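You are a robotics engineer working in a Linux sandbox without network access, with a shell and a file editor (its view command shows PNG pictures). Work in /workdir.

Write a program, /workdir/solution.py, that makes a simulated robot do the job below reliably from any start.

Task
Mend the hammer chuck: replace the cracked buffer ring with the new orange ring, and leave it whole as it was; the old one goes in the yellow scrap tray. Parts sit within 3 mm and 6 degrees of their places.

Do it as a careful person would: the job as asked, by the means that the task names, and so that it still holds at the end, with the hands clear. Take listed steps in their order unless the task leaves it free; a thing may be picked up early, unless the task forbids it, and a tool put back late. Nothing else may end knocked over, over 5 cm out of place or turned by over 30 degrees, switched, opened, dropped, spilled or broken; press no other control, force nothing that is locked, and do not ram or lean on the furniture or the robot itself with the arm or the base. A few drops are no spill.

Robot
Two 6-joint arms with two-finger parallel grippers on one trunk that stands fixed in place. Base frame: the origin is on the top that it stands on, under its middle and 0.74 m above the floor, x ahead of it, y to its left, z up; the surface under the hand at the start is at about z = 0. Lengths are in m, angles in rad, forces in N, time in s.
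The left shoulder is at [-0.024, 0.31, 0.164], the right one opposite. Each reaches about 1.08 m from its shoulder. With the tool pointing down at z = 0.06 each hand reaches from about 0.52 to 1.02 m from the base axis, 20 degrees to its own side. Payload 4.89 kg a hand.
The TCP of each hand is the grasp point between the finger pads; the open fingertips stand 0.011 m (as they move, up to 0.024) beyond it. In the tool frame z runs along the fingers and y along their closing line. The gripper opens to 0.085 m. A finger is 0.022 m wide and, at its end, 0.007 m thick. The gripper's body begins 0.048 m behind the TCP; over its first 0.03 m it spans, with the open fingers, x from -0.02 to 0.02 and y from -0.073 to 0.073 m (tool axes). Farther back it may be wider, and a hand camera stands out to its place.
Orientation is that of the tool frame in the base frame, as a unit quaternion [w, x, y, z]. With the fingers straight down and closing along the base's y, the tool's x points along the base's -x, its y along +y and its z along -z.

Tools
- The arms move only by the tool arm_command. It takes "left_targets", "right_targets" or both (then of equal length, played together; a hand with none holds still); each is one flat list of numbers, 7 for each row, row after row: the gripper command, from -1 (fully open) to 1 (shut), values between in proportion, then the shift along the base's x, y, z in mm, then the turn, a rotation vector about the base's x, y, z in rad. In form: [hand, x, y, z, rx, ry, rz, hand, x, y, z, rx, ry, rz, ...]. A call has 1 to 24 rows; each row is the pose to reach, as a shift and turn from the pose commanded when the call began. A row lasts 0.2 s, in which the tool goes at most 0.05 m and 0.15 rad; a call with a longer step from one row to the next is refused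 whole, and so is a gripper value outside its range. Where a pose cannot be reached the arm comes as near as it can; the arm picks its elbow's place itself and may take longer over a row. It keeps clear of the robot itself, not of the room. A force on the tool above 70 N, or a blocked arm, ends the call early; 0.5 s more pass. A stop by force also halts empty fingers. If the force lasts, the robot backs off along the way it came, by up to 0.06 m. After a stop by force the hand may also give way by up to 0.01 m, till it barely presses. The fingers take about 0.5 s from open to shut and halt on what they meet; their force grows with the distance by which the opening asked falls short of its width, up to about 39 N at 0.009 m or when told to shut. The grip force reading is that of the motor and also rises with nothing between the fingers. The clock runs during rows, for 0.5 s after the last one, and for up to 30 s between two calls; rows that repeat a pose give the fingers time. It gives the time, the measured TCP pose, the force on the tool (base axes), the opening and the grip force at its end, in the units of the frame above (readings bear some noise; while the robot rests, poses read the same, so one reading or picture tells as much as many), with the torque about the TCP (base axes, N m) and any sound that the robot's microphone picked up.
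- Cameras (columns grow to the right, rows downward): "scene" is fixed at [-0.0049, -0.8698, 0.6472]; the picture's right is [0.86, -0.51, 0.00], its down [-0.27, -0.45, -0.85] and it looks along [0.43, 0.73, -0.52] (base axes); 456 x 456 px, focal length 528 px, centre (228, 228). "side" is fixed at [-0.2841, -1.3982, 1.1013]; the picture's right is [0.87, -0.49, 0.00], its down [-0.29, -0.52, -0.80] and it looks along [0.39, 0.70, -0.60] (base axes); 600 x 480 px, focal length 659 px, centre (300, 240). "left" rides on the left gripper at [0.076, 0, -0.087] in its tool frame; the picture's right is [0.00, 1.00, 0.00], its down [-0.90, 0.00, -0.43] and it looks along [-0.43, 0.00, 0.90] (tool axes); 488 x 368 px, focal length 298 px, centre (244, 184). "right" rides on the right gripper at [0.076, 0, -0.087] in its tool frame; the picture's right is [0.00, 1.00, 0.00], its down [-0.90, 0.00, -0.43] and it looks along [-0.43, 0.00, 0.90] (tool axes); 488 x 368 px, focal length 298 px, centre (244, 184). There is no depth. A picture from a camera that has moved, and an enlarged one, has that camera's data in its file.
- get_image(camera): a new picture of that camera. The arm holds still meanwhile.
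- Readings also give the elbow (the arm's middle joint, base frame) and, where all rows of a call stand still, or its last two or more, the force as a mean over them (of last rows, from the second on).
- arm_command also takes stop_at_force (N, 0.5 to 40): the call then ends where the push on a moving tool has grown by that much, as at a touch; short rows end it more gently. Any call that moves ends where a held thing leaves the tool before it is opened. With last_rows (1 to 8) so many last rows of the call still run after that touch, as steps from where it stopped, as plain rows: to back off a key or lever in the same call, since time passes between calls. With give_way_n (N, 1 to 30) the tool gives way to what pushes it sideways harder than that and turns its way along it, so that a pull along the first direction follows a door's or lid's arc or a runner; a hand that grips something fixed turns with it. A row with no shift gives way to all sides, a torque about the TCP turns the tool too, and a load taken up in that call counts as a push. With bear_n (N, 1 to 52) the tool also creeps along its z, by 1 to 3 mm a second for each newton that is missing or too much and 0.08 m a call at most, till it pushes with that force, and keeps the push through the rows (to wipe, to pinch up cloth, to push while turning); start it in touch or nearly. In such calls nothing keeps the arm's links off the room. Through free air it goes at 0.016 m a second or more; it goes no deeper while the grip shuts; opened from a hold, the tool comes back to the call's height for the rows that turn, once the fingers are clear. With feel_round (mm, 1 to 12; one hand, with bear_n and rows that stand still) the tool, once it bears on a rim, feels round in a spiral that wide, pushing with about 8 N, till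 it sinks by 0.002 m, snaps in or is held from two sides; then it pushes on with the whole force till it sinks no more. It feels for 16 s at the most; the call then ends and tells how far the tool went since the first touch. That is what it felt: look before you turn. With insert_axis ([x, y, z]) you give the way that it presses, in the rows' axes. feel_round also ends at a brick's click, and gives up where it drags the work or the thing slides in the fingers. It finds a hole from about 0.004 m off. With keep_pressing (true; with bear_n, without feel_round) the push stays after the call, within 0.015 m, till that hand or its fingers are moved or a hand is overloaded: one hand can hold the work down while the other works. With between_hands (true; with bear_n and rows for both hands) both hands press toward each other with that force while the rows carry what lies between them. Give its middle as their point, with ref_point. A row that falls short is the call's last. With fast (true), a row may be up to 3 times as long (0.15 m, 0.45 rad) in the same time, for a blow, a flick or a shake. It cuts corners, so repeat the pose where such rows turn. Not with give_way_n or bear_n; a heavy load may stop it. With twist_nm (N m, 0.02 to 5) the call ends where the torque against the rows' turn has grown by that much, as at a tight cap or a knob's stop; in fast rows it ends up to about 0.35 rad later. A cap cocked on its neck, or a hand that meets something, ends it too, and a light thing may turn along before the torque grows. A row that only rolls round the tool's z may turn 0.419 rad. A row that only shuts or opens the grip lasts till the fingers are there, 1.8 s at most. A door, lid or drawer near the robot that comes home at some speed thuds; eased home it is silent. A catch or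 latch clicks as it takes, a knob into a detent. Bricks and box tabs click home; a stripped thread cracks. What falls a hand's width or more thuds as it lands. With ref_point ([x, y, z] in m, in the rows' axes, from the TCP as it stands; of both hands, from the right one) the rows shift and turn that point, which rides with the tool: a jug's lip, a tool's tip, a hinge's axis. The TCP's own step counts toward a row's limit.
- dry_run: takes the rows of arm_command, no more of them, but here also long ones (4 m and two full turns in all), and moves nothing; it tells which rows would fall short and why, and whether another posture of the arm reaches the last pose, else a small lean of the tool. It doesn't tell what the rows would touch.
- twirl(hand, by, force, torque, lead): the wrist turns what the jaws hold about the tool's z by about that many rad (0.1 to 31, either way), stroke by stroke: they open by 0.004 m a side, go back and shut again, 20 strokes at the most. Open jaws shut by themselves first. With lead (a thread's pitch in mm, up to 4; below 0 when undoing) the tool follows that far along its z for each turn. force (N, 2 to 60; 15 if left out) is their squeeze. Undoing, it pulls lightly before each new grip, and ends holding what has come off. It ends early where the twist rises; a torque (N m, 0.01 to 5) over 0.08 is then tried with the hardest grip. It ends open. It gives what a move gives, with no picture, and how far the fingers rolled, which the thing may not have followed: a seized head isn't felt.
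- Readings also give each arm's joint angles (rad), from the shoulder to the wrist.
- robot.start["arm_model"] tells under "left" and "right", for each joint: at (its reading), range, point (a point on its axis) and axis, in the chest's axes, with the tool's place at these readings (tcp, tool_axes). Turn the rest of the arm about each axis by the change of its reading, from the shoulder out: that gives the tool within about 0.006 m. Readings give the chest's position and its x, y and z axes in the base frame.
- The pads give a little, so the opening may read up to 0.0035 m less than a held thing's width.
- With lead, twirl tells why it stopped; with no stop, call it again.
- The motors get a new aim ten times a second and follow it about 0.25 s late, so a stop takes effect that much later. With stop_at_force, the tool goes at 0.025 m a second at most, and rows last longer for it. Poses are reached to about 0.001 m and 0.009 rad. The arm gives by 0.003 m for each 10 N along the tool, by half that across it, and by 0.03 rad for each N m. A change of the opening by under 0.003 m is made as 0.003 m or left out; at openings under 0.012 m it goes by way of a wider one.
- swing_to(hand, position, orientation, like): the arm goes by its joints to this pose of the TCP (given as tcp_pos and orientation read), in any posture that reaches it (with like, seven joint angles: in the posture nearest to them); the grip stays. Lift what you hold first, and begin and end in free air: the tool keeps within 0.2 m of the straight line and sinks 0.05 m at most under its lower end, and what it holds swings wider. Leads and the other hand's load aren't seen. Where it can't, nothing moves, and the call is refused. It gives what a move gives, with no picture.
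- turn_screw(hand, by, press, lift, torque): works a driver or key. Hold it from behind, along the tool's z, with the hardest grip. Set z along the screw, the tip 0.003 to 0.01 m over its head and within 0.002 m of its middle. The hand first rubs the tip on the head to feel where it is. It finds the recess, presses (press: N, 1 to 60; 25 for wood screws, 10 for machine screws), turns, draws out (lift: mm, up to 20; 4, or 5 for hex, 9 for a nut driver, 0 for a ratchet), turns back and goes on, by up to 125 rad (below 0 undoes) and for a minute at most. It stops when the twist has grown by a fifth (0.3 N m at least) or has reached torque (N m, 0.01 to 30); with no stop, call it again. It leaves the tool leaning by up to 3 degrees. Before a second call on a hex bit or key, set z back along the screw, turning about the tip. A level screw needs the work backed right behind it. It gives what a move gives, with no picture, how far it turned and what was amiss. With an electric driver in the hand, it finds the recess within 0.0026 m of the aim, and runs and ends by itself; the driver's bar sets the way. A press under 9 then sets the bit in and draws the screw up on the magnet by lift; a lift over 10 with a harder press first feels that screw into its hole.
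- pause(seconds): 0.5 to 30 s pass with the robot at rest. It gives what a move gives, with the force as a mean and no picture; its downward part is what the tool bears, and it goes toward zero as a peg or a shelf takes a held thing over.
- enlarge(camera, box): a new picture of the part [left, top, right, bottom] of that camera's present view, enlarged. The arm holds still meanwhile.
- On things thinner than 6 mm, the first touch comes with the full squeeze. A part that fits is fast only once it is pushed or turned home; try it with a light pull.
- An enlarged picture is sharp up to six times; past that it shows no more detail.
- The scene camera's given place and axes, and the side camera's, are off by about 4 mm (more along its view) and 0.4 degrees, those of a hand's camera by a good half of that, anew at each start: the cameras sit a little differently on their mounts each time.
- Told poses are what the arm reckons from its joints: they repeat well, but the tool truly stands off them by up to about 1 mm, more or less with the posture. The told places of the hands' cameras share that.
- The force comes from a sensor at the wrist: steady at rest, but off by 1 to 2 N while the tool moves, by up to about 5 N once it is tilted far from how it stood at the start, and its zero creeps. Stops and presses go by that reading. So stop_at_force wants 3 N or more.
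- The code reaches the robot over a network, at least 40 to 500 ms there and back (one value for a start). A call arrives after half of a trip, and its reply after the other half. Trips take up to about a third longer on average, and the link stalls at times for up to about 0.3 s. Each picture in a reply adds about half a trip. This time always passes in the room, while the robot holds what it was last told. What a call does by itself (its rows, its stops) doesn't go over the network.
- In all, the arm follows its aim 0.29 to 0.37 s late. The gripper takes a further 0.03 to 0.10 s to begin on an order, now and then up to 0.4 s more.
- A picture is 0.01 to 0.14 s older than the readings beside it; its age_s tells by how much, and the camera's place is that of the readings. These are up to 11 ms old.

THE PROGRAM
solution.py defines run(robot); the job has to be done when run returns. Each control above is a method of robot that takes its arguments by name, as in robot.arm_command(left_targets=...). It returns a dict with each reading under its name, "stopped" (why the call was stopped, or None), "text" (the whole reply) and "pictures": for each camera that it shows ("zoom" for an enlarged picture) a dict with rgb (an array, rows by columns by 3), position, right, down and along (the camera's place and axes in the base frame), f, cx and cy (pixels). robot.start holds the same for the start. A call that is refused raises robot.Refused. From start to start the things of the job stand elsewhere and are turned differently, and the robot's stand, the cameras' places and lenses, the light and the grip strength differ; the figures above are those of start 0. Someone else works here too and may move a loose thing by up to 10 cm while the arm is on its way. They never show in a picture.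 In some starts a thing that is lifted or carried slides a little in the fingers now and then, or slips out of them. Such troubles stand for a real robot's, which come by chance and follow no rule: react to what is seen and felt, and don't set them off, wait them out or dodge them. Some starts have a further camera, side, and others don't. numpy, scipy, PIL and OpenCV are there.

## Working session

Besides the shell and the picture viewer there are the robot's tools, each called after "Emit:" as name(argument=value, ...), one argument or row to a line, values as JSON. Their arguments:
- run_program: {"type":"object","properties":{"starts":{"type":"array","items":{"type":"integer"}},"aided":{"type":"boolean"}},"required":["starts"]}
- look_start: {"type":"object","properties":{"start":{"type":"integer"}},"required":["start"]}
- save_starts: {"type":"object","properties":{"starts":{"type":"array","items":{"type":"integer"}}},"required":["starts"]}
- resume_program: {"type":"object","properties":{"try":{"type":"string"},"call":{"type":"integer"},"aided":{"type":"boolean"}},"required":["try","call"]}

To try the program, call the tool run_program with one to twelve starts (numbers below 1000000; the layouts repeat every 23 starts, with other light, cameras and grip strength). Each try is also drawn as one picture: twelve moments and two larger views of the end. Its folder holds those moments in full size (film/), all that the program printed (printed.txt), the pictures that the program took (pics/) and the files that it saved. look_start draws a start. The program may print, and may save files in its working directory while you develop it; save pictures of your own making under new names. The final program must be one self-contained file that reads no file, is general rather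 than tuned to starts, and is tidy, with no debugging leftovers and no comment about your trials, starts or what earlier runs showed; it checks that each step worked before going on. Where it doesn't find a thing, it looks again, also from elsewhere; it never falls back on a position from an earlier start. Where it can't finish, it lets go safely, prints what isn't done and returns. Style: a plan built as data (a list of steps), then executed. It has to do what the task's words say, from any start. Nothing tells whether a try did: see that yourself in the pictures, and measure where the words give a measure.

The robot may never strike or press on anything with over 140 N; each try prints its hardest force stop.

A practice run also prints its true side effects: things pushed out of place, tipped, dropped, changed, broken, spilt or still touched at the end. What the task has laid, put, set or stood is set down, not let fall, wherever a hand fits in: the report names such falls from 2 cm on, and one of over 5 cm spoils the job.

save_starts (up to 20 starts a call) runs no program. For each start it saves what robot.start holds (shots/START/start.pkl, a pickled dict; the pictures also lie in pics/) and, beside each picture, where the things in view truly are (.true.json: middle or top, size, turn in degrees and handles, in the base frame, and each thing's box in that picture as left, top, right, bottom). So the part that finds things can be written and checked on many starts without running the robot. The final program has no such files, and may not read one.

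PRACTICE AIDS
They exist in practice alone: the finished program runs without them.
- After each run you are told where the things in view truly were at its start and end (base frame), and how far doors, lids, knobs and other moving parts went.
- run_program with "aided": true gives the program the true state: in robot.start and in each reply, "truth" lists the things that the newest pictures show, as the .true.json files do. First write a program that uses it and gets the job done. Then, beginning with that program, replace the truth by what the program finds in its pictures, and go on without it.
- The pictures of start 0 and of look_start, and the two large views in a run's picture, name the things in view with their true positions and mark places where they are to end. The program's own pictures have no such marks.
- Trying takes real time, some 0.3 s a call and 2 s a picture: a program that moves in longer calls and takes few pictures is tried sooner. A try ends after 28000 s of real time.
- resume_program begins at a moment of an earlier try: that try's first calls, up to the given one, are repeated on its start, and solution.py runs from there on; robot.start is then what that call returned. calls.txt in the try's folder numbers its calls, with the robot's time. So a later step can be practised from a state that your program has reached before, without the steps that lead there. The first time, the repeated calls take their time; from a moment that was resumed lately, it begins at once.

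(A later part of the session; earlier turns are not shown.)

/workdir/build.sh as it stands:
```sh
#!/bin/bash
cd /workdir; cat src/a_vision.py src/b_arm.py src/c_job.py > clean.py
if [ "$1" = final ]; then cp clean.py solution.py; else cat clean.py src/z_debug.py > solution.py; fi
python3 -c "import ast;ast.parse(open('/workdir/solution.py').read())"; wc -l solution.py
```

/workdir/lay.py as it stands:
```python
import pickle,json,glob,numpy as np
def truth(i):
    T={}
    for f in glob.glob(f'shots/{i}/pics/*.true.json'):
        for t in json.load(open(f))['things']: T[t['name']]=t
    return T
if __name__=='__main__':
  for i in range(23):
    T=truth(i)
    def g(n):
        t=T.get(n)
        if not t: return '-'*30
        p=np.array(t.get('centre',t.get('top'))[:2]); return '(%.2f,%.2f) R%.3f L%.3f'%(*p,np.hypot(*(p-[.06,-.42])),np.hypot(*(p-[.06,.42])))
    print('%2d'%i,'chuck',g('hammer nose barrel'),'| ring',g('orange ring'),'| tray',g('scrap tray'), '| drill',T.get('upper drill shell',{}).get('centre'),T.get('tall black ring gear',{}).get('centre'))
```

```bash
cd /workdir && cat src/a_vision.py
```

```text
"""Mend the hammer chuck: swap its cracked buffer ring for the new orange one.

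The chuck is a stack on an upright spindle: buffer ring, stop ring, grip sleeve, dust cap.
PLAN lists where each part has to go. Every step measures the part in the hand camera,
carries it, and looks again to see that it arrived; a part that was lost is searched for.
Lengths are in metres, but for the profiles of the parts; poses are 4 x 4 matrices.
"""
from contextlib import suppress
from dataclasses import dataclass
from functools import lru_cache
from itertools import islice

import cv2
import numpy as np
from scipy.optimize import least_squares, minimize
from scipy.spatial.transform import Rotation

PLAN = [
    ("dust cap", "bench"),
    ("grip sleeve", "bench"),
    ("stop ring", "bench"),
    ("cracked ring", "tray"),
    ("orange ring", "spindle"),
    ("stop ring", "spindle"),
    ("grip sleeve", "spindle"),
    ("dust cap", "spindle"),
]


# ---------------------------------------------------------------- the things of the job

@dataclass(frozen=True)
class Part:
    profile: tuple           # outline (radius, height) in mm, anticlockwise from the foot
    colour: tuple = None     # (middle, spread) of log(R/G), log(B/G), log(G), against the bench
    seat: float = 0.0        # height of its foot in the assembled chuck
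    depth: float = 0.0       # height of the TCP over its foot when it is gripped
    grip: float = 0.0        # opening at which a soft part is held and stays round
    push: float = 0.0        # force with which it is pressed onto its seat
    snaps: bool = False      # a push fit, which is heard to go home
    two_faced: bool = False  # may go on either way up
    core: tuple = (0, 0)     # half sides in mm of the rectangle round which the profile runs

    @property
    def radius(self):
        return max(r for r, _ in self.profile) / 1000

    @property
    def height(self):
        return max(z for _, z in self.profile) / 1000


RUBBER_RING = dict(
    profile=((16.6, 0), (22.4, 0), (24, 1.8), (24, 12.2), (22.4, 14), (16.6, 14), (15.5, 12.6), (15.5, 1.4)),
    seat=0.062, depth=0.0235, grip=0.0468, push=8, two_faced=True)
PARTS = {
    "barrel": Part(
        profile=((0, 0), (32, 0), (32, 46), (29, 50), (24, 50), (24, 61), (23, 62), (15, 62), (15, 126.5),
                 (13.5, 128), (10, 128), (9, 127), (9, 90), (0, 90))),
    "cracked ring": Part(colour=((0.22, -0.18, -0.75), (0.17, 0.17, 0.9)), **RUBBER_RING),
    "orange ring": Part(colour=((0.68, -0.44, -0.65), (0.36, 0.4, 1.2)), **RUBBER_RING),
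    "stop ring": Part(
        profile=((16.3, 0), (23, 0), (23.5, 0.5), (23.5, 8.5), (23, 9), (16.3, 9), (15.5, 8.1), (15.5, 0.9)),
        colour=((0.24, -0.57, -0.4), (0.17, 0.33, 1.2)), seat=0.076, depth=0.023, push=8, two_faced=True),
    "grip sleeve": Part(
        profile=((25, 0), (29, 0), (29, 42.4), (25, 50), (16.4, 50), (15.4, 48.6), (15.4, 27.5), (25, 27.5)),
        colour=((-0.02, 0.03, -0.95), (0.13, 0.14, 0.75)), seat=0.058, depth=0.035, push=12),
    "dust cap": Part(
        profile=((15.5, 0), (22, 0), (22, 14), (20, 21), (16, 24), (10, 24), (9, 23), (9, 20), (15.5, 20)),
        colour=((0, 0.03, -1.4), (0.14, 0.15, 0.85)), seat=0.108, depth=0.0245, grip=0.0415,
        push=28, snaps=True),
    "tray": Part(
        profile=((0, 0), (10, 0), (10, 30), (7, 30), (7, 4), (0, 4)), core=(50, 35),
        colour=((0.16, -1.05, -0.35), (0.16, 0.65, 1.0))),
}
ASSEMBLED = ("barrel", "cracked ring", "stop ring", "grip sleeve", "dust cap")
TRAY_FLOOR = 0.004


# ---------------------------------------------------------------- poses

UP = np.array([0.0, 0.0, 1.0])


def turn(vector):
    return Rotation.from_rotvec(vector).as_matrix()


def pose(position, rotation=None):
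    matrix = np.eye(4)
    matrix[:3, 3] = position
    if rotation is not None:
        matrix[:3, :3] = rotation
    return matrix


def shifted(frame, shift):
    return pose(frame[:3, 3] + shift, frame[:3, :3])


def at_height(frame, height):
    return shifted(frame, UP * (height - frame[2, 3]))


def place(frame, points):
    return points @ frame[:3, :3].T + frame[:3, 3]


def unit(vectors):
    return vectors / (np.linalg.norm(vectors, axis=-1, keepdims=True) + 1e-12)


def wrap(angle):
    return (angle + np.pi) % (2 * np.pi) - np.pi


def swing(start, end):
    """The shortest turn, as a rotation vector, from one direction to another."""
    normal = np.cross(start, end)
    return unit(normal) * np.arctan2(np.linalg.norm(normal), start @ end)


# ---------------------------------------------------------------- seeing

class Model:
    """The edges and the coloured skin of some parts; others may stand with them and hide them."""

    CELL = 0.25  # mm

    def __init__(self, names, others=()):
        foot = min(PARTS[name].seat for name in names)
        outlines = {name: np.array(PARTS[name].profile) + [0, 1000 * (PARTS[name].seat - foot)]
                    for name in names + others}
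        self.core = np.array(PARTS[names[0]].core) / 1000
        self.low = min(outline[:, 1].min() for outline in outlines.values()) - 2
        solid = np.zeros((600, 200), np.uint8)
        for outline in outlines.values():
            cv2.fillPoly(solid, [np.round((outline - [0, self.low]) / self.CELL).astype(np.int32)], 1)
        self.solid = cv2.erode(solid, np.ones((3, 3), np.uint8)) > 0
        self.sides = np.vstack([np.hstack([outlines[name], np.roll(outlines[name], -1, 0)])
                                for name in names]) / 1000
        rims = [self.rim(r, z, 48) for r, z in self.sides[:, :2] if r > 0]
        self.edges, self.tangents = (np.vstack(column) for column in zip(*rims))
        self.skins = {}
        for name in names:
            following = np.roll(outlines[name], -1, 0)
            middles = (outlines[name] + following)[np.linalg.norm(following - outlines[name], axis=1) > 4] / 2000
            skin = np.vstack([self.rim(r, z, 12)[0] for r, z in middles])
            if PARTS[name].colour and self.in_sight(skin, np.array([0.15, 0, 0.3])).sum() >= 6:
                self.skins[name] = skin
        top = self.sides[:, 1].max()
        self.middle = np.array([0, 0, top / 2])
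        self.size = np.hypot(self.sides[:, 0].max() + np.hypot(*self.core), top / 2)

    def rim(self, radius, height, count):
        """Points and tangents of the curve that one point of the profile sweeps."""
        angles = (np.arange(count) + 0.5) * 2 * np.pi / count
        out = np.column_stack([np.cos(angles), np.sin(angles)])
        if self.core.any():
            corners = np.sign(out[count // 8::count // 4]) * self.core
            shares = (np.arange(count // 4)[:, None] + 0.5) / (count // 4)
            spans = np.roll(corners, -1, 0) - corners
            out = np.repeat(unit(spans[:, ::-1] * [1, -1]), count // 4, 0)
            flat = (corners[:, None] + shares * spans[:, None]).reshape(-1, 2) + radius * out
        else:
            flat = radius * out
        return (np.column_stack([flat, np.full(count, height)]),
                np.column_stack([-out[:, 1], out[:, 0], np.zeros(count)]))

    def centred(self, middle, rotation):
        return pose(middle - rotation @ self.middle, rotation)

    def lying(self, point, rotation):
        """The pose in which it rests, turned like this, with its middle over a point."""
        frame = self.centred(point, rotation)
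        return shifted(frame, UP * (point[2] - place(frame, self.edges)[:, 2].min()))

    def flanks(self, eye):
        """Points and tangents of the straight lines along which round faces turn out of sight."""
        points, tangents = [np.zeros((0, 3))], [np.zeros((0, 3))]
        for r0, z0, r1, z1 in self.sides:
            if z1 - z0 < 0.005 or self.core.any():
                continue
            cosine = (r0 + (r1 - r0) * (eye[2] - z0) / (z1 - z0)) / (np.hypot(*eye[:2]) + 1e-9)
            for sign in (-1, 1) if abs(cosine) < 1 else ():
                angle = np.arctan2(eye[1], eye[0]) + sign * np.arccos(cosine)
                ends = [np.array([r * np.cos(angle), r * np.sin(angle), z]) for r, z in ((r0, z0), (r1, z1))]
                points.append(np.linspace(*ends, int((z1 - z0) / 0.003) + 2)[1:-1])
                tangents.append(np.tile(unit(ends[1] - ends[0]), (len(points[-1]), 1)))
        return np.vstack(points), np.vstack(tangents)

    def in_sight(self, points, eye):
        rays = points[:, None] + unit(eye - points)[:, None] * np.geomspace(0.0008, 0.11, 30)[:, None]
        radius = np.linalg.norm(np.maximum(np.abs(rays[..., :2]) - self.core, 0), axis=-1)
        row = np.clip((1000 * rays[..., 2] - self.low) / self.CELL + 0.5, 0, self.solid.shape[0] - 1)
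        column = np.clip(1000 * radius / self.CELL + 0.5, 0, self.solid.shape[1] - 1)
        return ~self.solid[row.astype(int), column.astype(int)].any(1)

    def outline(self, frame, camera):
        """The edges that a camera sees of the model at this pose, in the model's axes."""
        eye = place(np.linalg.inv(frame), camera)
        points, tangents = (np.vstack(pair) for pair in zip((self.edges, self.tangents), self.flanks(eye)))
        seen = self.in_sight(points, eye)
        return points[seen], tangents[seen]


model_of = lru_cache(maxsize=None)(Model)


@dataclass
class Sighting:
    frame: np.ndarray   # pose of the thing's foot
    shape: float        # how well the picture's edges follow the model's, at most 1
    colour: float       # share of its skin that has the right colour
    eye: np.ndarray     # pose of the camera

    @property
    def score(self):
        return self.shape * self.colour


class Picture:
    def __init__(self, shot, camera=None, mount=np.eye(4), bench=None):
        self.camera = camera
        axes = np.column_stack([shot["right"], shot["down"], shot["along"]])
        self.frame = pose(shot["position"], axes) @ mount
        self.focal, self.centre = shot["f"], np.array([shot["cx"], shot["cy"]]) - 0.5
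        self.log = np.log(np.asarray(shot["rgb"], np.float32) + 8)
        self.size = np.array(self.log.shape[1::-1])
        red, green, blue = cv2.split(cv2.GaussianBlur(self.log, (0, 0), 0.8))
        self.tones = np.dstack([red - green, blue - green, green])
        self.bench = self.commonest_grey() if bench is None else bench

    def commonest_grey(self):
        tones = self.tones[::4, ::4].reshape(-1, 3)
        grey = tones[(np.abs(tones[:, :2]).max(1) < 0.35) & (tones[:, 2] > np.percentile(tones[:, 2], 40))]
        return np.median(grey if len(grey) else tones, axis=0)

    def project(self, points):
        local = (points - self.frame[:3, 3]) @ self.frame[:3, :3]
        return self.centre + self.focal * local[..., :2] / np.maximum(local[..., 2:], 1e-4)

    def scale(self, point):
        """Pixels to a metre at this point."""
        return self.focal / np.linalg.norm(point - self.frame[:3, 3])

    def sample(self, image, points):
        """Values of an image at rows of points in space; zero outside the picture."""
        pixels = np.clip(self.project(points), -9, 9999).astype(np.float32)
        return np.concatenate([cv2.remap(image, pixels[i:i + 30000], None, cv2.INTER_LINEAR)
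                               for i in range(0, len(pixels), 30000)])

    def likeness(self, colour):
        distance = (((self.tones - self.bench - colour[0]) / colour[1]) ** 2).sum(-1)
        return (1 / (1 + distance ** 3)).astype(np.float32)

    def edge_field(self, blur, sharp=False):
        """Edge normals as doubled angles, of unit length or (sharp) longest on the edge's crest."""
        smooth = cv2.GaussianBlur(self.log, (0, 0), blur)
        dy, dx = (blur * slope for slope in np.gradient(smooth, axis=(0, 1)))
        xx, yy, xy = (dx * dx).sum(-1), (dy * dy).sum(-1), (dx * dy).sum(-1)
        weight = (xx + yy + 0.02 ** 2) ** (-0.75 if sharp else -1.0)
        return np.dstack([(xx - yy) * weight, 2 * xy * weight]).astype(np.float32)

    def edge_normals(self, frame, points, tangents):
        run = unit(self.project(place(frame, points + 1e-4 * tangents)) - self.project(place(frame, points)))
        return np.column_stack([run[:, 1] ** 2 - run[:, 0] ** 2, -2 * run[:, 0] * run[:, 1]])

    def colour_share(self, model, frame, shifts):
        share = np.ones(len(shifts))
        for name, skin in model.skins.items():
            seen = skin[model.in_sight(skin, place(np.linalg.inv(frame), self.frame[:3, 3]))]
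            if len(seen) >= 6:
                likeness = self.likeness(PARTS[name].colour)
                share = np.minimum(share, self.sample(likeness, place(frame, seen) + shifts[:, None]).mean(1))
        return share

    def scan(self, model, frames, shifts, count=1):
        """The likeliest poses, well apart, of a model at one of the frames plus one of the shifts."""
        step = np.linalg.norm(shifts[1] - shifts[0])
        field = self.edge_field(np.clip(0.4 * step * self.scale(frames[0][:3, 3] + shifts.mean(0)), 1, 4))
        likeness = {name: self.likeness(PARTS[name].colour) for name in list(model.skins)[-1:]}
        found = []
        for frame in frames:
            share = np.ones(len(shifts))
            for name, image in likeness.items():
                share = self.sample(image, place(frame, model.skins[name][::5]) + shifts[:, None]).mean(1)
            likely = np.flatnonzero(share > max(0.3, 0.6 * share.max()))
            blocks = np.round(shifts[likely] / 0.04) @ [1, 1e3, 1e6]
            for block in np.unique(blocks):
                group = likely[blocks == block]
                middle = shifted(frame, shifts[group].mean(0))
                points, tangents = model.outline(middle, self.frame[:3, 3])
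                if len(points):
                    edges = self.sample(field, place(frame, points) + shifts[group][:, None])
                    score = (edges * self.edge_normals(middle, points, tangents)).sum(-1).mean(1) * share[group]
                    found.append((score.max(), shifted(frame, shifts[group[score.argmax()]])))
        best = []
        for _, frame in sorted(found, key=lambda entry: -entry[0]):
            if len(best) < count and all(np.linalg.norm(frame[:3, 3] - other[:3, 3]) > 0.03 for other in best):
                best.append(frame)
        return best

    def fit(self, model, frame, axes=(), slide=None):
        """Settle a model onto the picture's edges. It may turn about the axes, and shift
        freely or only along slide."""
        scale = self.scale(frame[:3, 3])
        spins = np.reshape(axes, (-1, 3)) / model.size / 1000
        ray = unit(place(frame, model.middle) - self.frame[:3, 3])
        ways = (np.eye(3) + 3 * np.outer(ray, ray) if slide is None else slide[None]) / 1000
        for blur in (max(1.2, 0.0007 * scale), max(0.9, 0.00025 * scale)):
            start, field = frame, self.edge_field(blur, sharp=True)
            points, tangents = model.outline(start, self.frame[:3, 3])
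            if len(points) < 10:
                return Sighting(frame, 0, 0, self.frame)
            normals = self.edge_normals(start, points, tangents)

            def moved(x):
                rotation = turn(x[len(ways):] @ spins) @ start[:3, :3]
                return model.centred(place(start, model.middle) + x[:len(ways)] @ ways, rotation)

            def misfit(x):
                return 1e-4 * x @ x - (self.sample(field, place(moved(x), points)[None]) * normals).sum(-1).mean()

            freedoms = len(ways) + len(spins)
            simplex = np.vstack([np.zeros(freedoms), np.eye(freedoms)]) * 1000 * blur / scale
            frame = moved(minimize(misfit, simplex[0], method="Nelder-Mead",
                                   options={"initial_simplex": simplex, "xatol": 0.02, "fatol": 1e-4}).x)
        shape = (self.sample(self.edge_field(blur), place(frame, points)[None]) * normals).sum(-1).mean()
        return Sighting(frame, shape, self.colour_share(model, frame, np.zeros((1, 3)))[0], self.frame)


def rests(name):
    """The attitudes in which a thing can come to rest."""
    if name == "barrel":
        return [np.eye(3)]
    if name == "tray":
        return [turn(UP * yaw) for yaw in np.arange(0, np.pi, 0.13)]
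    upright = [np.eye(3)] if PARTS[name].two_faced else [np.eye(3), turn([np.pi, 0, 0])]
    yaws = np.arange(0, len(upright) * np.pi, np.pi / 10)
    return upright + [turn(UP * yaw) @ turn([0, np.pi / 2, 0]) for yaw in yaws]


def tilts(angle):
    """Turns by this angle about level axes all round."""
    return [turn(angle * np.array([np.cos(yaw), np.sin(yaw), 0])) for yaw in np.arange(8) * np.pi / 4]


def lattice(reach, step):
    """Shifts on a grid that reaches so far from zero along x, y and z."""
    lines = [np.arange(-round(r / step), round(r / step) + 1) * step for r in reach]
    return np.stack(np.meshgrid(*lines, indexing="ij"), -1).reshape(-1, 3)
```

```bash
cd /workdir && ./build.sh
```

```text
1292 solution.py
```

Emit:
run_program(
  starts=[1,3,4,5,8,12],
  aided=true,
)

```text
start 1: the program ran to its end; ended at 422 s after 292 calls; force stops 0; side effects: none; picture: runs/021_start1/film.png
truly, at the start (base frame, m): hammer nose barrel middle [0.205, -0.333, 0.064], turned -35.0 degrees; orange ring middle [0.399, -0.225, 0.007], turned 86.0 degrees; grey grip sleeve middle [0.205, -0.333, 0.083], turned -35.0 degrees; black dust cap middle [0.205, -0.333, 0.12], turned -35.0 degrees; scrap tray top [0.471, -0.37, 0.004], turned -90.0 degrees; upper drill shell middle [0.392, 0.118, 0.012], turned -90.0 degrees; drill battery middle [0.259, 0.165, 0.024], turned -90.0 degrees; hammer chuck leaflet middle [0.629, -0.239, 0.133], turned -90.0 degrees; grey terminal block middle [0.491, 0.215, 0.015], turned -90.0 degrees; green control board middle [0.491, 0.275, 0.016], turned -90.0 degrees; yellow scrap tray middle [0.471, -0.37, 0.015], turned -90.0 degrees; lower drill shell middle [0.337, 0.316, 0.018], turned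 -90.0 degrees
truly, at the end (base frame, m): hammer nose barrel middle [0.205, -0.333, 0.064], turned -35.0 degrees; orange ring middle [0.205, -0.333, 0.069], turned 161.0 degrees; bronze stop ring middle [0.205, -0.333, 0.081], turned -34.0 degrees; grey grip sleeve middle [0.119, -0.229, 0.025], turned -35.0 degrees; black dust cap middle [0.33, -0.36, 0.012], turned -65.0 degrees; cracked buffer ring middle [0.468, -0.37, 0.011], turned -126.0 degrees; scrap tray top [0.471, -0.37, 0.004], turned -90.0 degrees; yellow scrap tray middle [0.471, -0.37, 0.015], turned -90.0 degrees; tall black ring gear middle [0.326, -0.6, 0.01], turned -90.0 degrees
stop ring: neither hand can get to it
stop ring: neither hand can get to it
stop ring: neither hand can get to it
stop ring: neither hand can get to it
stop ring: the barrel is not where it was
stop ring: neither hand can get to it
stop ring: neither hand can get to it
stop ring: the barrel is not where it was
stop ring: neither hand can get to it
stop ring: the barrel is not where it was
stop ring: neither hand can get to it
stop ring: neither hand can get to it
stop ring: the barrel is not where it was
Stopped: the stop ring could not be brought to the spindle. Not done: stop ring to the spindle, grip sleeve to the spindle, dust cap to the spindle
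calls 292 clock 422.1 cpu 54

start 3: the program ran to its end; ended at 428 s after 307 calls; force stops 0; side effects: none; picture: runs/021_start3/film.png
truly, at the start (base frame, m): hammer nose barrel middle [0.381, -0.355, 0.064], turned -127.0 degrees; orange ring middle [0.36, -0.529, 0.007], turned -161.0 degrees; grey grip sleeve middle [0.381, -0.355, 0.083], turned -127.0 degrees; black dust cap middle [0.381, -0.355, 0.12], turned -127.0 degrees; scrap tray top [0.169, -0.598, 0.004], turned -174.0 degrees; tall black ring gear middle [0.326, -0.8, 0.01], turned -90.0 degrees; upper drill shell middle [0.392, -0.082, 0.012], turned -90.0 degrees; grey terminal block middle [0.491, 0.015, 0.015], turned -90.0 degrees; short bronze ring gear middle [0.416, -0.8, 0.007], turned -90.0 degrees; green control board middle [0.491, 0.075, 0.016], turned -90.0 degrees; gearbox housing middle [0.336, -0.92, 0.038], turned -90.0 degrees; cordless drill leaflet middle [0.637, 0.145, 0.133], turned -90.0 degrees; blue capacitor middle [0.491, 0.13, 0.015], turned -90.0 degrees; lower drill shell middle [0.337, 0.116, 0.018], turned -90.0 degrees; large ball bearing middle [0.426, -0.93, 0.005], turned -90.0 degrees; gearbox end cover middle [0.503, -0.8, 0.008], turned -90.0 degrees
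truly, at the end (base frame, m): hammer nose barrel middle [0.38, -0.355, 0.064], turned -127.0 degrees; orange ring middle [0.38, -0.355, 0.069], turned -161.0 degrees; grey grip sleeve middle [0.38, -0.355, 0.083], turned -172.0 degrees; black dust cap middle [0.38, -0.355, 0.12], turned -172.0 degrees; cracked buffer ring middle [0.17, -0.612, 0.011], turned -135.0 degrees; scrap tray top [0.169, -0.598, 0.004], turned -174.0 degrees; hammer chuck leaflet middle [0.628, -0.346, 0.133], turned -90.0 degrees; drill motor middle [0.494, 0.21, 0.018], turned -90.0 degrees; cordless drill leaflet middle [0.637, 0.145, 0.133], turned -90.0 degrees; blue capacitor middle [0.491, 0.13, 0.015], turned -90.0 degrees; lower drill shell middle [0.337, 0.116, 0.018], turned -90.0 degrees; green control board middle [0.491, 0.075, 0.016], turned -90.0 degrees; trigger switch middle [0.251, 0.338, 0.016], turned -90.0 degrees; upper drill shell middle [0.392, -0.082, 0.012], turned -90.0 degrees; grey terminal block middle [0.491, 0.015, 0.015], turned -90.0 degrees
cracked ring: the fingers are empty
The chuck is mended and the cracked ring lies in the scrap tray.
calls 307 clock 428.2 cpu 27

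start 4: the program ran to its end; ended at 421 s after 292 calls; force stops 0; side effects: none; picture: runs/021_start4/film.png
truly, at the start (base frame, m): hammer nose barrel middle [0.291, -0.411, 0.064], turned -87.0 degrees; orange ring middle [0.293, -0.28, 0.007], turned -45.0 degrees; grey grip sleeve middle [0.291, -0.411, 0.083], turned -87.0 degrees; black dust cap middle [0.291, -0.411, 0.12], turned -87.0 degrees; scrap tray top [0.421, -0.47, 0.004], turned -90.0 degrees; cordless drill leaflet middle [0.587, 0.245, 0.133], turned -90.0 degrees; grey terminal block middle [0.441, 0.115, 0.015], turned -90.0 degrees; upper drill shell middle [0.342, 0.018, 0.012], turned -90.0 degrees; green control board middle [0.441, 0.175, 0.016], turned -90.0 degrees; blue capacitor middle [0.441, 0.23, 0.015], turned -90.0 degrees; hammer chuck leaflet middle [0.586, -0.348, 0.133], turned -88.0 degrees; gearbox housing middle [0.286, -0.82, 0.038], turned -90.0 degrees
truly, at the end (base frame, m): hammer nose barrel middle [0.291, -0.411, 0.064], turned -87.0 degrees; orange ring middle [0.291, -0.411, 0.069], turned -114.0 degrees; grey grip sleeve middle [0.291, -0.411, 0.083], turned -101.0 degrees; black dust cap middle [0.291, -0.411, 0.12], turned -146.0 degrees; cracked buffer ring middle [0.42, -0.471, 0.011], turned 127.0 degrees; scrap tray top [0.421, -0.47, 0.004], turned -90.0 degrees; yellow scrap tray middle [0.421, -0.47, 0.015], turned -90.0 degrees; hammer chuck leaflet middle [0.586, -0.348, 0.133], turned -88.0 degrees; gearbox housing middle [0.286, -0.82, 0.038], turned -90.0 degrees
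The chuck is mended and the cracked ring lies in the scrap tray.
calls 292 clock 421.2 cpu 19

start 5: the program ran to its end; ended at 1675 s after 1227 calls; force stops 0; side effects: th barrel is still touched; picture: runs/021_start5/film.png
truly, at the start (base frame, m): hammer nose barrel middle [0.429, -0.356, 0.064], turned -142.0 degrees; orange ring middle [0.261, -0.429, 0.007], turned 131.0 degrees; grey grip sleeve middle [0.429, -0.356, 0.083], turned -142.0 degrees; black dust cap middle [0.429, -0.356, 0.12], turned -142.0 degrees; scrap tray top [0.471, -0.52, 0.004], turned -90.0 degrees; upper drill shell middle [0.392, -0.032, 0.012], turned -90.0 degrees; hammer chuck leaflet middle [0.643, -0.387, 0.133], turned -89.0 degrees; yellow scrap tray middle [0.471, -0.52, 0.015], turned -90.0 degrees; drill battery middle [0.259, 0.015, 0.024], turned -90.0 degrees; grey terminal block middle [0.491, 0.065, 0.015], turned -90.0 degrees; green control board middle [0.491, 0.125, 0.016], turned -90.0 degrees; lower drill shell middle [0.337, 0.166, 0.018], turned -90.0 degrees; gearbox end cover middle [0.503, -0.75, 0.008], turned -90.0 degrees; blue capacitor middle [0.491, 0.18, 0.015], turned -90.0 degrees; short bronze ring gear middle [0.416, -0.75, 0.007], turned -90.0 degrees; cordless drill leaflet middle [0.637, 0.195, 0.133], turned -90.0 degrees
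truly, at the end (base frame, m): hammer nose barrel middle [0.362, -0.296, 0.281], turned -134.0 degrees; orange ring middle [0.261, -0.429, 0.007], turned 131.0 degrees; bronze stop ring middle [0.362, -0.296, 0.297], turned -134.0 degrees; grey grip sleeve middle [0.466, -0.21, 0.025], turned -142.0 degrees; black dust cap middle [0.375, -0.241, 0.012], turned 157.0 degrees; cracked buffer ring middle [0.362, -0.296, 0.286], turned -134.0 degrees; scrap tray top [0.471, -0.52, 0.004], turned -90.0 degrees; drill motor middle [0.494, 0.26, 0.018], turned -90.0 degrees; cordless drill leaflet middle [0.637, 0.195, 0.133], turned -90.0 degrees; blue capacitor middle [0.491, 0.18, 0.015], turned -90.0 degrees; lower drill shell middle [0.337, 0.166, 0.018], turned -90.0 degrees; green control board middle [0.491, 0.125, 0.016], turned -90.0 degrees; hammer chuck leaflet middle [0.643, -0.387, 0.133], turned -89.0 degrees; grey terminal block middle [0.491, 0.065, 0.015], turned -90.0 degrees; yellow scrap tray middle [0.471, -0.52, 0.015], turned -90.0 degrees; trigger switch middle [0.251, 0.388, 0.016], turned -90.0 degrees
stop ring: it is not seen between the fingers
stop ring: there is no free place on the bench
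stop ring: there is no free place on the bench
stop ring: there is no free place on the bench
stop ring: there is no free place on the bench
stop ring: there is no free place on the bench
stop ring: there is no free place on the bench
stop ring: there is no free place on the bench
stop ring: there is no free place on the bench
stop ring: there is no free place on the bench
stop ring: there is no free place on the bench
stop ring: there is no free place on the bench
stop ring: there is no free place on the bench
stop ring: there is no free place on the bench
Stopped: the stop ring could not be brought to the bench. Not done: stop ring to the bench, cracked ring to the tray, orange ring to the spindle, stop ring to the spindle, grip sleeve to the spindle, dust cap to the spindle
The hand could not be taken clear: there is no free place on the bench
calls 1227 clock 1674.6 cpu 127

start 8: the program ran to its end; ended at 1593 s after 1413 calls; force stops 0; side effects: none; picture: runs/021_start8/film.png
truly, at the start (base frame, m): hammer nose barrel middle [0.395, -0.346, 0.064], turned -68.0 degrees; orange ring middle [0.366, -0.535, 0.007], turned 162.0 degrees; grey grip sleeve middle [0.395, -0.346, 0.083], turned -68.0 degrees; black dust cap middle [0.395, -0.346, 0.12], turned -68.0 degrees; scrap tray top [0.214, -0.406, 0.004], turned -9.0 degrees; hammer chuck leaflet middle [0.581, -0.395, 0.133], turned -88.0 degrees; upper drill shell middle [0.342, -0.032, 0.012], turned -90.0 degrees; grey terminal block middle [0.441, 0.065, 0.015], turned -90.0 degrees; drill battery middle [0.209, 0.015, 0.024], turned -90.0 degrees; green control board middle [0.441, 0.125, 0.016], turned -90.0 degrees; lower drill shell middle [0.287, 0.166, 0.018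], turned -90.0 degrees; blue capacitor middle [0.441, 0.18, 0.015], turned -90.0 degrees; cordless drill leaflet middle [0.587, 0.195, 0.133], turned -90.0 degrees; drill motor middle [0.444, 0.26, 0.018], turned -90.0 degrees; yellow scrap tray middle [0.214, -0.406, 0.015], turned -9.0 degrees
truly, at the end (base frame, m): hammer nose barrel middle [0.395, -0.346, 0.064], turned -68.0 degrees; orange ring middle [0.366, -0.535, 0.007], turned 162.0 degrees; bronze stop ring middle [0.395, -0.346, 0.081], turned -68.0 degrees; grey grip sleeve middle [0.28, -0.24, 0.025], turned -68.0 degrees; black dust cap middle [0.374, -0.22, 0.012], turned -143.0 degrees; cracked buffer ring middle [0.395, -0.346, 0.069], turned -68.0 degrees; scrap tray top [0.214, -0.406, 0.004], turned -9.0 degrees; hammer chuck leaflet middle [0.581, -0.395, 0.133], turned -88.0 degrees; yellow scrap tray middle [0.214, -0.406, 0.015], turned -9.0 degrees; upper drill shell middle [0.342, -0.032, 0.012], turned -90.0 degrees
stop ring: the stop ring is not where it was
cracked ring: the cracked ring is not where it was
cracked ring: the cracked ring is nowhere to be seen
cracked ring: the cracked ring is nowhere to be seen
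cracked ring: the cracked ring is nowhere to be seen
cracked ring: the cracked ring is nowhere to be seen
cracked ring: the cracked ring is nowhere to be seen
cracked ring: the cracked ring is nowhere to be seen
cracked ring: the cracked ring is nowhere to be seen
cracked ring: the cracked ring is nowhere to be seen
cracked ring: the cracked ring is nowhere to be seen
cracked ring: the cracked ring is nowhere to be seen
cracked ring: the cracked ring is nowhere to be seen
cracked ring: the cracked ring is nowhere to be seen
cracked ring: the cracked ring is nowhere to be seen
Stopped: the cracked ring could not be brought to the tray. Not done: cracked ring to the tray, orange ring to the spindle, stop ring to the spindle, grip sleeve to the spindle, dust cap to the spindle
calls 1413 clock 1591.1 cpu 489

start 12: the program ran to its end; ended at 641 s after 406 calls; force stops 0; side effects: none; picture: runs/021_start12/film.png
truly, at the start (base frame, m): hammer nose barrel middle [0.361, -0.224, 0.064], turned -101.0 degrees; orange ring middle [0.186, -0.331, 0.007], turned 62.0 degrees; grey grip sleeve middle [0.361, -0.224, 0.083], turned -101.0 degrees; black dust cap middle [0.361, -0.224, 0.12], turned -101.0 degrees; scrap tray top [0.471, -0.37, 0.004], turned -90.0 degrees; short bronze ring gear middle [0.416, -0.6, 0.007], turned -90.0 degrees; gearbox end cover middle [0.503, -0.6, 0.008], turned -90.0 degrees; yellow scrap tray middle [0.471, -0.37, 0.015], turned -90.0 degrees; tall black ring gear middle [0.326, -0.6, 0.01], turned -90.0 degrees; upper drill shell middle [0.392, 0.118, 0.012], turned -90.0 degrees; large ball bearing middle [0.426, -0.73, 0.005], turned -90.0 degrees; hammer chuck leaflet middle [0.634, -0.233, 0.133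], turned -90.0 degrees; gearbox housing middle [0.336, -0.72, 0.038], turned -90.0 degrees; drill battery middle [0.259, 0.165, 0.024], turned -90.0 degrees
truly, at the end (base frame, m): hammer nose barrel middle [0.361, -0.224, 0.064], turned -101.0 degrees; bronze stop ring middle [0.361, -0.224, 0.081], turned -115.0 degrees; grey grip sleeve middle [0.361, -0.224, 0.083], turned -115.0 degrees; black dust cap middle [0.361, -0.224, 0.12], turned -100.0 degrees; cracked buffer ring middle [0.47, -0.37, 0.011], turned 140.0 degrees; scrap tray top [0.471, -0.37, 0.004], turned -90.0 degrees; green control board middle [0.491, 0.275, 0.016], turned -90.0 degrees; grey terminal block middle [0.491, 0.215, 0.015], turned -90.0 degrees; lower drill shell middle [0.337, 0.316, 0.018], turned -90.0 degrees; cordless drill leaflet middle [0.637, 0.345, 0.133], turned -90.0 degrees; blue capacitor middle [0.491, 0.33, 0.015], turned -90.0 degrees; hammer chuck leaflet middle [0.634, -0.233, 0.133], turned -90.0 degrees; yellow scrap tray middle [0.471, -0.37, 0.015], turned -90.0 degrees; upper drill shell middle [0.392, 0.118, 0.012], turned -90.0 degrees; drill battery middle [0.259, 0.165, 0.024], turned -90.0 degrees; drill motor middle [0.494, 0.41, 0.018], turned -90.0 degrees
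stop ring: the stop ring is not where it was
stop ring: the right hand finds no way to get there
The chuck is mended and the cracked ring lies in the scrap tray.
calls 406 clock 641.2 cpu 30
```

```bash
cd /workdir && grep -n "" runs/021_start5/log.txt | awk -F: '{print}' | sed -n '/bring \[.grip sleeve/,/look_in_hand.*TROUBLE/p' | cut -c1-190 | head -50
```

```text
122:bring ['grip sleeve', 'bench'] (None, 'right') 1.3s
123:take_over [] (None, 'right') 0.0s
124:   #90 t129 r (465.9 -210.1 189.7) F [0.3, -0.7, -0.8] w61.3 gf0.0   
125:choose ['stop ring'] (428.3 -355.7 99.0) yaw 1.05 tilt (0.0 -0.0 0.0) 0.0s
126:   #92 t131 r (428.5 -355.1 190.3) F [0.0, 0.2, -0.3] w61.3 gf0.1   
127:   #93 get_image right
128:   #94 enlarge right
129:fit [] (427.7 -355.8 -9.6) shape 0.46 col 0.27 az1.000 0.1s
130:fit [] (427.7 -355.8 76.6) shape 0.92 col 0.83 az1.000 0.1s
131:spot_on_spindle ['stop ring'] True (426.0 -358.6 90.7) az1.00 ERR(-3.0 -2.6 9.7) tilt0 2 0.2s
132:choose ['stop ring'] (426.0 -358.6 109.2) yaw 1.05 tilt (0.0 -0.0 0.0) 0.0s
133:   #96 t133 r (426.2 -359.1 190.0) F [0.5, 0.3, -0.4] w61.3 gf0.1   
134:   #97 get_image right
135:   #98 enlarge right
136:fit [] (427.9 -355.9 -9.5) shape 0.45 col 0.20 az1.000 0.1s
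137:fit [] (427.9 -355.9 76.6) shape 0.92 col 0.82 az1.000 0.1s
138:spot_on_spindle ['stop ring'] True (426.1 -358.8 90.6) az1.00 ERR(-2.9 -2.8 9.6) tilt0 2 0.2s
139:   #99 t135 r (426.1 -359.1 190.0) F [0.1, 0.3, -0.3] w61.3 gf0.1   
140:   #100 t140 r (425.2 -358.1 108.9) F [0.0, -1.0, 0.2] w61.3 gf0.1 {'stop_at_force': 7}  
141:   #101 t142 r (426.1 -358.6 109.8) F [2.8, -2.0, 1.0] w29.7 gf32.3   
142:   #102 t147 r (425.6 -359.0 189.1) F [-0.1, -0.2, -13.9] w29.7 gf32.3 {'stop_at_force': 25}  
143:   #103 t148 r (425.4 -358.0 190.0) F [-0.2, -0.7, -14.2] w29.7 gf32.3   
144:   #104 get_image right
145:   #105 enlarge right
146:fit [] (423.7 -359.8 163.1) shape 0.28 col 0.28 az0.993 0.1s
147:   #106 enlarge right
148:fit [] (428.2 -352.9 151.2) shape 0.35 col 0.33 az1.000 0.1s
149:look_in_hand [] TROUBLE it is not seen between the fingers
```

```bash
cd /workdir && grep -n "" runs/021_start8/log.txt | sed -n '/bring \[.grip sleeve/,/bring \[.stop ring/p' | cut -c1-170 | head -70
```

```text
120:bring ['grip sleeve', 'bench'] (None, 'right') 1.3s
121:take_over [] (None, 'right') 0.0s
122:   #88 t121 r (279.7 -239.7 190.3) F [0.1, -0.4, -0.3] w61.1 gf0.0   
123:choose ['stop ring'] (394.5 -345.8 99.0) yaw 0.79 tilt (0.0 -0.0 0.0) 0.0s
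124:   #90 t123 r (394.5 -346.3 189.2) F [0.3, 0.3, -0.7] w61.1 gf0.0   
125:   #91 get_image right
126:   #92 enlarge right
127:fit [] (381.6 -354.4 4.1) shape 0.22 col 0.03 az1.000 0.1s
128:spot_on_spindle ['stop ring'] False (394.5 -345.8 80.5) az1.00 ERR(-0.5 0.2 -0.5) tilt0 3 0.1s
129:pick ['stop ring'] TROUBLE the stop ring is not where it was
130:   #93 t124 r (394.3 -346.3 190.1) F [0.2, -0.3, -0.2] w61.1 gf0.0   
131:   #94 get_image right
132:   #95 enlarge right
133:fit [] (394.5 -345.5 -0.4) shape 0.80 col 0.76 az1.000 0.1s
134:spot ['barrel'] True (394.4 -345.6 64.0) az1.00 ERR(-0.6 0.4 0.0) tilt0 3 0.1s
135:   #96 get_image right
136:   #97 enlarge right
137:fit [] (381.1 -354.3 5.0) shape 0.23 col 0.03 az1.000 0.1s
138:spot_on_spindle ['stop ring'] False (394.4 -345.6 80.5) az1.00 ERR(-0.6 0.4 -0.5) tilt0 3 0.1s
139:   #98 get_image right
140:   #99 enlarge right
141:fit [] (394.5 -345.5 -0.4) shape 0.81 col 0.76 az1.000 0.1s
142:spot ['barrel'] True (394.4 -345.6 64.0) az1.00 ERR(-0.6 0.4 0.0) tilt0 3 0.1s
143:take_over [] (None, 'right') 0.0s
144:choose ['stop ring', 'barrel'] (394.4 -345.6 99.0) yaw 0.79 tilt (0.0 -0.0 0.0) 0.0s
145:   #101 t127 r (395.1 -345.5 190.1) F [-0.2, -0.5, -0.2] w61.1 gf0.0   
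146:   #102 get_image right
147:   #103 enlarge right
148:fit [] (394.6 -345.8 -0.1) shape 0.81 col 0.77 az1.000 0.1s
149:spot ['barrel'] True (394.6 -345.8 64.0) az1.00 ERR(-0.4 0.2 0.0) tilt0 3 0.1s
150:   #104 get_image right
151:   #105 enlarge right
152:fit [] (381.6 -354.0 3.0) shape 0.23 col 0.03 az1.000 0.1s
153:spot_on_spindle ['stop ring'] False (394.6 -345.8 80.5) az1.00 ERR(-0.4 0.2 -0.5) tilt0 3 0.1s
154:   #106 get_image scene
155:   #107 enlarge scene
156:fit [] (467.3 -323.7 26.9) shape 0.45 col 0.35 az0.000 0.1s
157:fit [] (479.6 -314.8 9.4) shape 0.45 col 0.35 az-0.018 0.1s
158:fit [] (462.7 -326.0 26.3) shape 0.31 col 0.55 az0.188 0.1s
159:fit [] (470.0 -322.7 21.5) shape 0.25 col 0.51 az0.075 0.1s
160:fit [] (464.3 -326.5 26.9) shape 0.43 col 0.24 az-0.031 0.1s
161:fit [] (467.0 -324.5 27.1) shape 0.42 col 0.28 az-0.036 0.1s
162:fit [] (470.4 -322.1 26.4) shape 0.43 col 0.22 az-0.038 0.1s
163:fit [] (468.9 -323.2 22.4) shape 0.40 col 0.22 az-0.039 0.1s
164:fit [] (464.6 -325.9 27.8) shape 0.44 col 0.36 az-0.014 0.1s
165:spot ['stop ring'] False (394.6 -345.8 80.5) az1.00 ERR(-0.4 0.2 -0.5) tilt0 3 0.9s
166:   #108 enlarge scene
167:fit [] (459.1 -293.9 5.9) shape 0.25 col 0.49 az1.000 0.1s
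168:fit [] (467.3 -286.4 -4.2) shape 0.31 col 0.54 az0.990 0.1s
169:fit [] (458.8 -292.2 4.0) shape 0.27 col 0.51 az0.924 0.1s
170:fit [] (466.4 -289.5 1.4) shape 0.28 col 0.42 az0.988 0.1s
171:fit [] (471.7 -283.5 -9.5) shape 0.22 col 0.39 az0.942 0.1s
172:fit [] (476.9 -279.3 -12.1) shape 0.26 col 0.42 az0.983 0.1s
173:fit [] (467.5 -288.1 0.7) shape 0.22 col 0.51 az0.939 0.1s
174:fit [] (468.1 -286.9 -3.3) shape 0.28 col 0.49 az0.913 0.1s
175:fit [] (457.5 -295.5 10.4) shape 0.30 col 0.57 az0.987 0.1s
176:spot ['stop ring'] False (394.6 -345.8 80.5) az1.00 ERR(-0.4 0.2 -0.5) tilt0 3 0.9s
177:   #109 enlarge scene
178:fit [] (165.1 -400.1 21.0) shape 0.58 col 0.39 az0.000 0.1s
179:fit [] (163.8 -400.8 21.0) shape 0.54 col 0.53 az0.009 0.1s
180:fit [] (160.8 -397.0 20.2) shape 0.22 col 0.26 az0.236 0.1s
181:fit [] (160.9 -401.4 21.9) shape 0.26 col 0.17 az-0.024 0.1s
182:fit [] (165.4 -399.4 22.2) shape 0.44 col 0.46 az-0.010 0.1s
183:fit [] (168.5 -398.7 18.2) shape 0.25 col 0.22 az-0.245 0.1s
184:fit [] (162.3 -408.8 35.1) shape 0.24 col 0.20 az-0.282 0.1s
185:fit [] (166.5 -403.0 26.4) shape 0.25 col 0.22 az-0.233 0.1s
186:fit [] (168.5 -396.1 13.3) shape 0.59 col 0.36 az-0.002 0.1s
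187:spot ['stop ring'] False (394.6 -345.8 80.5) az1.00 ERR(-0.4 0.2 -0.5) tilt0 3 0.8s
188:   #110 get_image side
189:   #111 enlarge side
```

```bash
cd /workdir && ls runs/021_start8/pics | sed -n '20,34p'; grep -n "def spot_on_spindle" -A32 src_v1/c_job.py; cat t3.py
```

```text
006_zoom.png
011_right.json
011_right.png
015_right.json
015_right.png
018_right.json
018_right.png
023_right.json
023_right.png
024_zoom.json
024_zoom.png
027_right.json
027_right.png
028_zoom.json
028_zoom.png
145:    def spot_on_spindle(self, name, picture):
146-        """Find how high on the spindle a part sits, and count it to the stack if it is seated."""
147-        part = PARTS[name]
148-        if name in self.stack:
149-            self.stack.remove(name)
150-        under = model_of(tuple(self.stack), (name,))
151-        whole = model_of((*self.stack, name))
152-        zoom = self.close_up(picture, whole, self.where["barrel"], 0.012)
153-        guesses = zoom.scan(whole, [self.where["barrel"]], lattice((0.015, 0.015, 0), 0.001))
154-        chuck = guesses and zoom.fit(under if name != "dust cap" else whole, guesses[0])
155-        if not chuck or chuck.shape < 0.45 or self.settled("barrel", chuck) is None:
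156-            return False
157-        self.record("barrel", self.settled("barrel", chuck))
158-        model = model_of((name,), ("barrel",))
159-        heights = np.arange(part.seat - 0.012, PARTS["barrel"].height + 0.003, 0.001)
160-        guesses = zoom.scan(model, [chuck.frame], heights[:, None] * UP)
161-        seen = guesses and zoom.fit(model, guesses[0], slide=UP)
162-        if not seen or seen.shape < 0.45 or seen.colour < 0.4:
163-            return False
164-        height = seen.frame[2, 3] - chuck.frame[2, 3]
165-        self.where[name] = shifted(self.where["barrel"], UP * height)
166-        if abs(height - part.seat) < 0.003:
167-            self.stack.append(name)
168-            self.where[name] = shifted(self.where["barrel"], UP * part.seat)
169-        return True
170-
171-    def measure(self, name):
172-        """Measure a thing from where the hand is; tells whether it is in view."""
173-        picture = self.picture()
174-        if name != "barrel" and self.on_spindle(name):
175-            if self.spot_on_spindle(name, picture):
176-                return True
177-        elif self.spot(name, picture, self.where[name]):
import sys,pickle,time,json; sys.path.insert(0,'src')
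from a_vision import *
from lay import truth
from PIL import Image
def load(f):
    j=json.load(open(f[:-4]+'.json')); j['rgb']=np.array(Image.open(f).convert('RGB')); return j
if __name__=='__main__':
  R={}
  for i in range(23):
    s=pickle.load(open(f'shots/{i}/start.pkl','rb')); T=truth(i)
    for cam,shot in s['pictures'].items():
        p=Picture(shot); tj=json.load(open(f'shots/{i}/pics/000_{cam}.true.json')); vis={t['name'] for t in tj['things']}
        for tn,n in(('orange ring','orange ring'),('yellow scrap tray','tray'),('black dust cap','dust cap'),('grey grip sleeve','grip sleeve')):
            if tn not in vis or cam=='side': continue
            t=T[tn]; m=model_of((n,),() if n in('tray','orange ring') else tuple(a for a in ASSEMBLED if a!=n)); fr=pose([*t['centre'][:2],t['foot_top_z'][0]],turn(UP*np.radians(t['yaw'])))
            sk=m.skins[n]; sk=sk[m.in_sight(sk,place(np.linalg.inv(fr),p.frame[:3,3]))]
            if not len(sk): continue
            b=p.scan(m,[fr],lattice((.009,.009,0),.0015))
            if not b: print('none',i,cam,n); continue
            g=p.fit(m,b[0]); 
            if g.shape<.4: continue
            v=p.sample(p.tones,place(g.frame,sk)[None])[0]-p.bench
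            R.setdefault(n,[]).append(np.r_[np.percentile(v,[15,50,85],axis=0).ravel(),g.shape,g.colour])
        R.setdefault('bench',[]).append(p.bench)
  np.set_printoptions(precision=2,suppress=True,linewidth=150)
  for n,v in R.items(): print(n,len(v)); print(np.percentile(v,[3,50,97],axis=0))
```

```bash
cd /workdir && grep -n "" runs/021_start1/log.txt | sed -n '/bring \[.orange ring/,$p' | cut -c1-170 | grep -v "get_image\|enlarge" | head -60
```

```text
260:bring ['orange ring', 'spindle'] (None, 'left') 2.4s
261:take_over [] (None, 'left') 0.0s
262:   #174 t297 l (204.9 -332.4 189.8) F [0.2, 0.3, 0.3] w60.5 gf0.1   
263:choose ['stop ring'] (274.5 -224.1 23.0) yaw -0.52 tilt (0.0 -0.0 0.0) 0.1s
264:   #176 t300 l (275.0 -224.3 190.0) F [0.2, 0.2, 0.3] w60.5 gf0.0   
267:fit [] (274.6 -224.6 -0.2) shape 0.94 col 0.77 az1.000 0.1s
268:spot ['stop ring'] True (274.6 -224.6 4.5) az1.00 ERR(-0.4 -0.6 -0.5) tilt0 2 0.2s
269:   #179 t307 l (274.9 -224.6 73.0) F [0.1, 0.3, 0.8] w60.5 gf0.0 {'stop_at_force': 7}  
272:fit [] (275.1 -224.4 -0.5) shape 0.95 col 0.86 az1.000 0.1s
273:spot ['stop ring'] True (274.9 -224.2 4.5) az1.00 ERR(-0.1 -0.2 -0.5) tilt0 2 0.2s
274:   #182 t309 l (274.8 -224.6 72.9) F [0.1, 0.0, 1.0] w60.5 gf0.0   
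275:   #183 t313 l (274.7 -224.1 23.3) F [0.4, 0.3, 0.4] w60.5 gf0.0 {'stop_at_force': 7}  
276:   #184 t315 l (274.6 -224.2 23.4) F [0.5, 0.2, 0.5] w46.7 gf34.6   
277:   #185 t320 l (274.3 -224.0 189.5) F [0.3, 0.5, -0.6] w46.7 gf34.6   
280:fit [] (274.6 -224.4 165.5) shape 0.90 col 0.88 az1.000 0.1s
281:look_in_hand [] stop ring hold (-0.4 -0.1 24.0) lean -0.2 w46.7 ERR(-0.7 -0.0 1.0) tilt0 0.2s
282:pick ['stop ring'] (None, 'left') 0.8s
283:choose ['stop ring', 'barrel'] (205.1 -333.2 99.0) yaw -0.52 tilt (0.0 -0.0 0.0) 0.0s
284:   #189 t323 l (248.5 -358.2 190.3) F [0.1, 0.4, -0.7] w46.7 gf34.5   
287:fit [] (205.3 -333.2 -0.3) shape 0.86 col 0.75 az1.000 0.1s
288:spot ['barrel'] True (205.3 -333.2 64.0) az1.00 ERR(0.3 -0.2 0.0) tilt0 2 0.1s
291:fit [] (248.9 -358.5 166.6) shape 0.91 col 0.87 az1.000 0.1s
292:look_in_hand [] stop ring hold (-0.4 -0.1 23.7) lean -0.2 w46.7 ERR(-0.2 -0.5 -0.1) tilt0 0.2s
293:   #194 t327 l (205.6 -332.8 190.0) F [0.0, 0.0, -0.1] w46.7 gf34.8   
294:   #195 t329 l (204.7 -332.7 160.3) F [-0.2, -0.3, -0.3] w46.7 gf34.4   
295:   #196 t330 l (205.2 -333.7 158.5) F [0.3, 0.1, -0.5] w46.7 gf34.8   
296:   #197 t335 l (205.3 -333.1 99.4) F [0.5, 0.3, 1.1] w46.7 gf34.4 {'stop_at_force': 8} stopped in row 21 (left hand): the force on the tool changed by as much as was 
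297:   #198 t337 l (205.2 -333.1 99.4) F [0.5, 0.2, 0.5] w58.9 gf0.0   
298:   #199 t340 l (204.9 -332.6 190.0) F [0.1, 0.1, -0.1] w58.9 gf0.0   
299:slide_on [] (None, 'left') 0.4s
302:fit [] (202.4 -337.0 -1.0) shape 0.28 col 0.33 az1.000 0.1s
303:spot_on_spindle ['stop ring'] False (205.7 -333.4 80.2) az1.00 ERR(0.7 -0.4 -0.8) tilt0 2 0.1s
305:fit [] (470.2 -371.5 6.7) shape 0.45 col 0.37 az1.000 0.1s
306:fit [] (470.0 -371.4 8.8) shape 0.31 col 0.36 az0.983 0.1s
307:fit [] (473.8 -371.6 3.5) shape 0.34 col 0.35 az0.968 0.1s
308:fit [] (466.2 -370.8 9.2) shape 0.32 col 0.36 az0.954 0.1s
309:fit [] (469.0 -371.2 8.1) shape 0.33 col 0.33 az0.973 0.1s
310:fit [] (464.0 -370.2 9.9) shape 0.38 col 0.38 az0.992 0.1s
311:fit [] (458.8 -368.6 14.2) shape 0.39 col 0.39 az0.993 0.1s
312:fit [] (453.6 -367.6 17.5) shape 0.36 col 0.34 az0.994 0.1s
313:fit [] (466.6 -370.5 9.5) shape 0.47 col 0.37 az1.000 0.1s
314:spot ['stop ring'] False (205.7 -333.4 80.2) az1.00 ERR(0.7 -0.4 -0.8) tilt0 2 0.9s
316:fit [] (467.5 -370.8 8.8) shape 0.46 col 0.36 az1.000 0.1s
317:fit [] (462.5 -367.7 9.8) shape 0.22 col 0.35 az0.951 0.1s
318:fit [] (469.5 -371.2 7.0) shape 0.36 col 0.39 az0.966 0.1s
319:fit [] (457.2 -368.7 15.3) shape 0.36 col 0.42 az0.962 0.1s
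320:fit [] (469.6 -371.2 7.4) shape 0.36 col 0.37 az0.974 0.1s
321:fit [] (457.4 -368.6 14.7) shape 0.35 col 0.35 az0.989 0.1s
322:fit [] (460.3 -369.0 11.4) shape 0.35 col 0.32 az0.980 0.1s
323:fit [] (459.2 -368.5 12.4) shape 0.34 col 0.32 az0.980 0.1s
324:fit [] (464.3 -370.0 11.3) shape 0.50 col 0.38 az1.000 0.1s
325:spot ['stop ring'] False (205.7 -333.4 80.2) az1.00 ERR(0.7 -0.4 -0.8) tilt0 2 0.9s
327:fit [] (208.3 -367.2 39.1) shape 0.51 col 0.58 az0.000 0.1s
328:fit [] (208.6 -367.2 15.8) shape 0.39 col 0.68 az0.059 0.1s
329:fit [] (207.8 -366.9 27.7) shape 0.52 col 0.59 az-0.008 0.1s
330:fit [] (208.5 -369.4 21.5) shape 0.28 col 0.39 az-0.084 0.1s
331:fit [] (212.2 -367.2 25.7) shape 0.20 col 0.42 az-0.358 0.1s
332:fit [] (212.3 -367.4 10.2) shape 0.24 col 0.63 az-0.262 0.1s
333:fit [] (211.8 -370.7 15.0) shape 0.48 col 0.49 az-0.031 0.1s
334:fit [] (209.8 -368.3 12.3) shape 0.40 col 0.61 az0.052 0.1s
```

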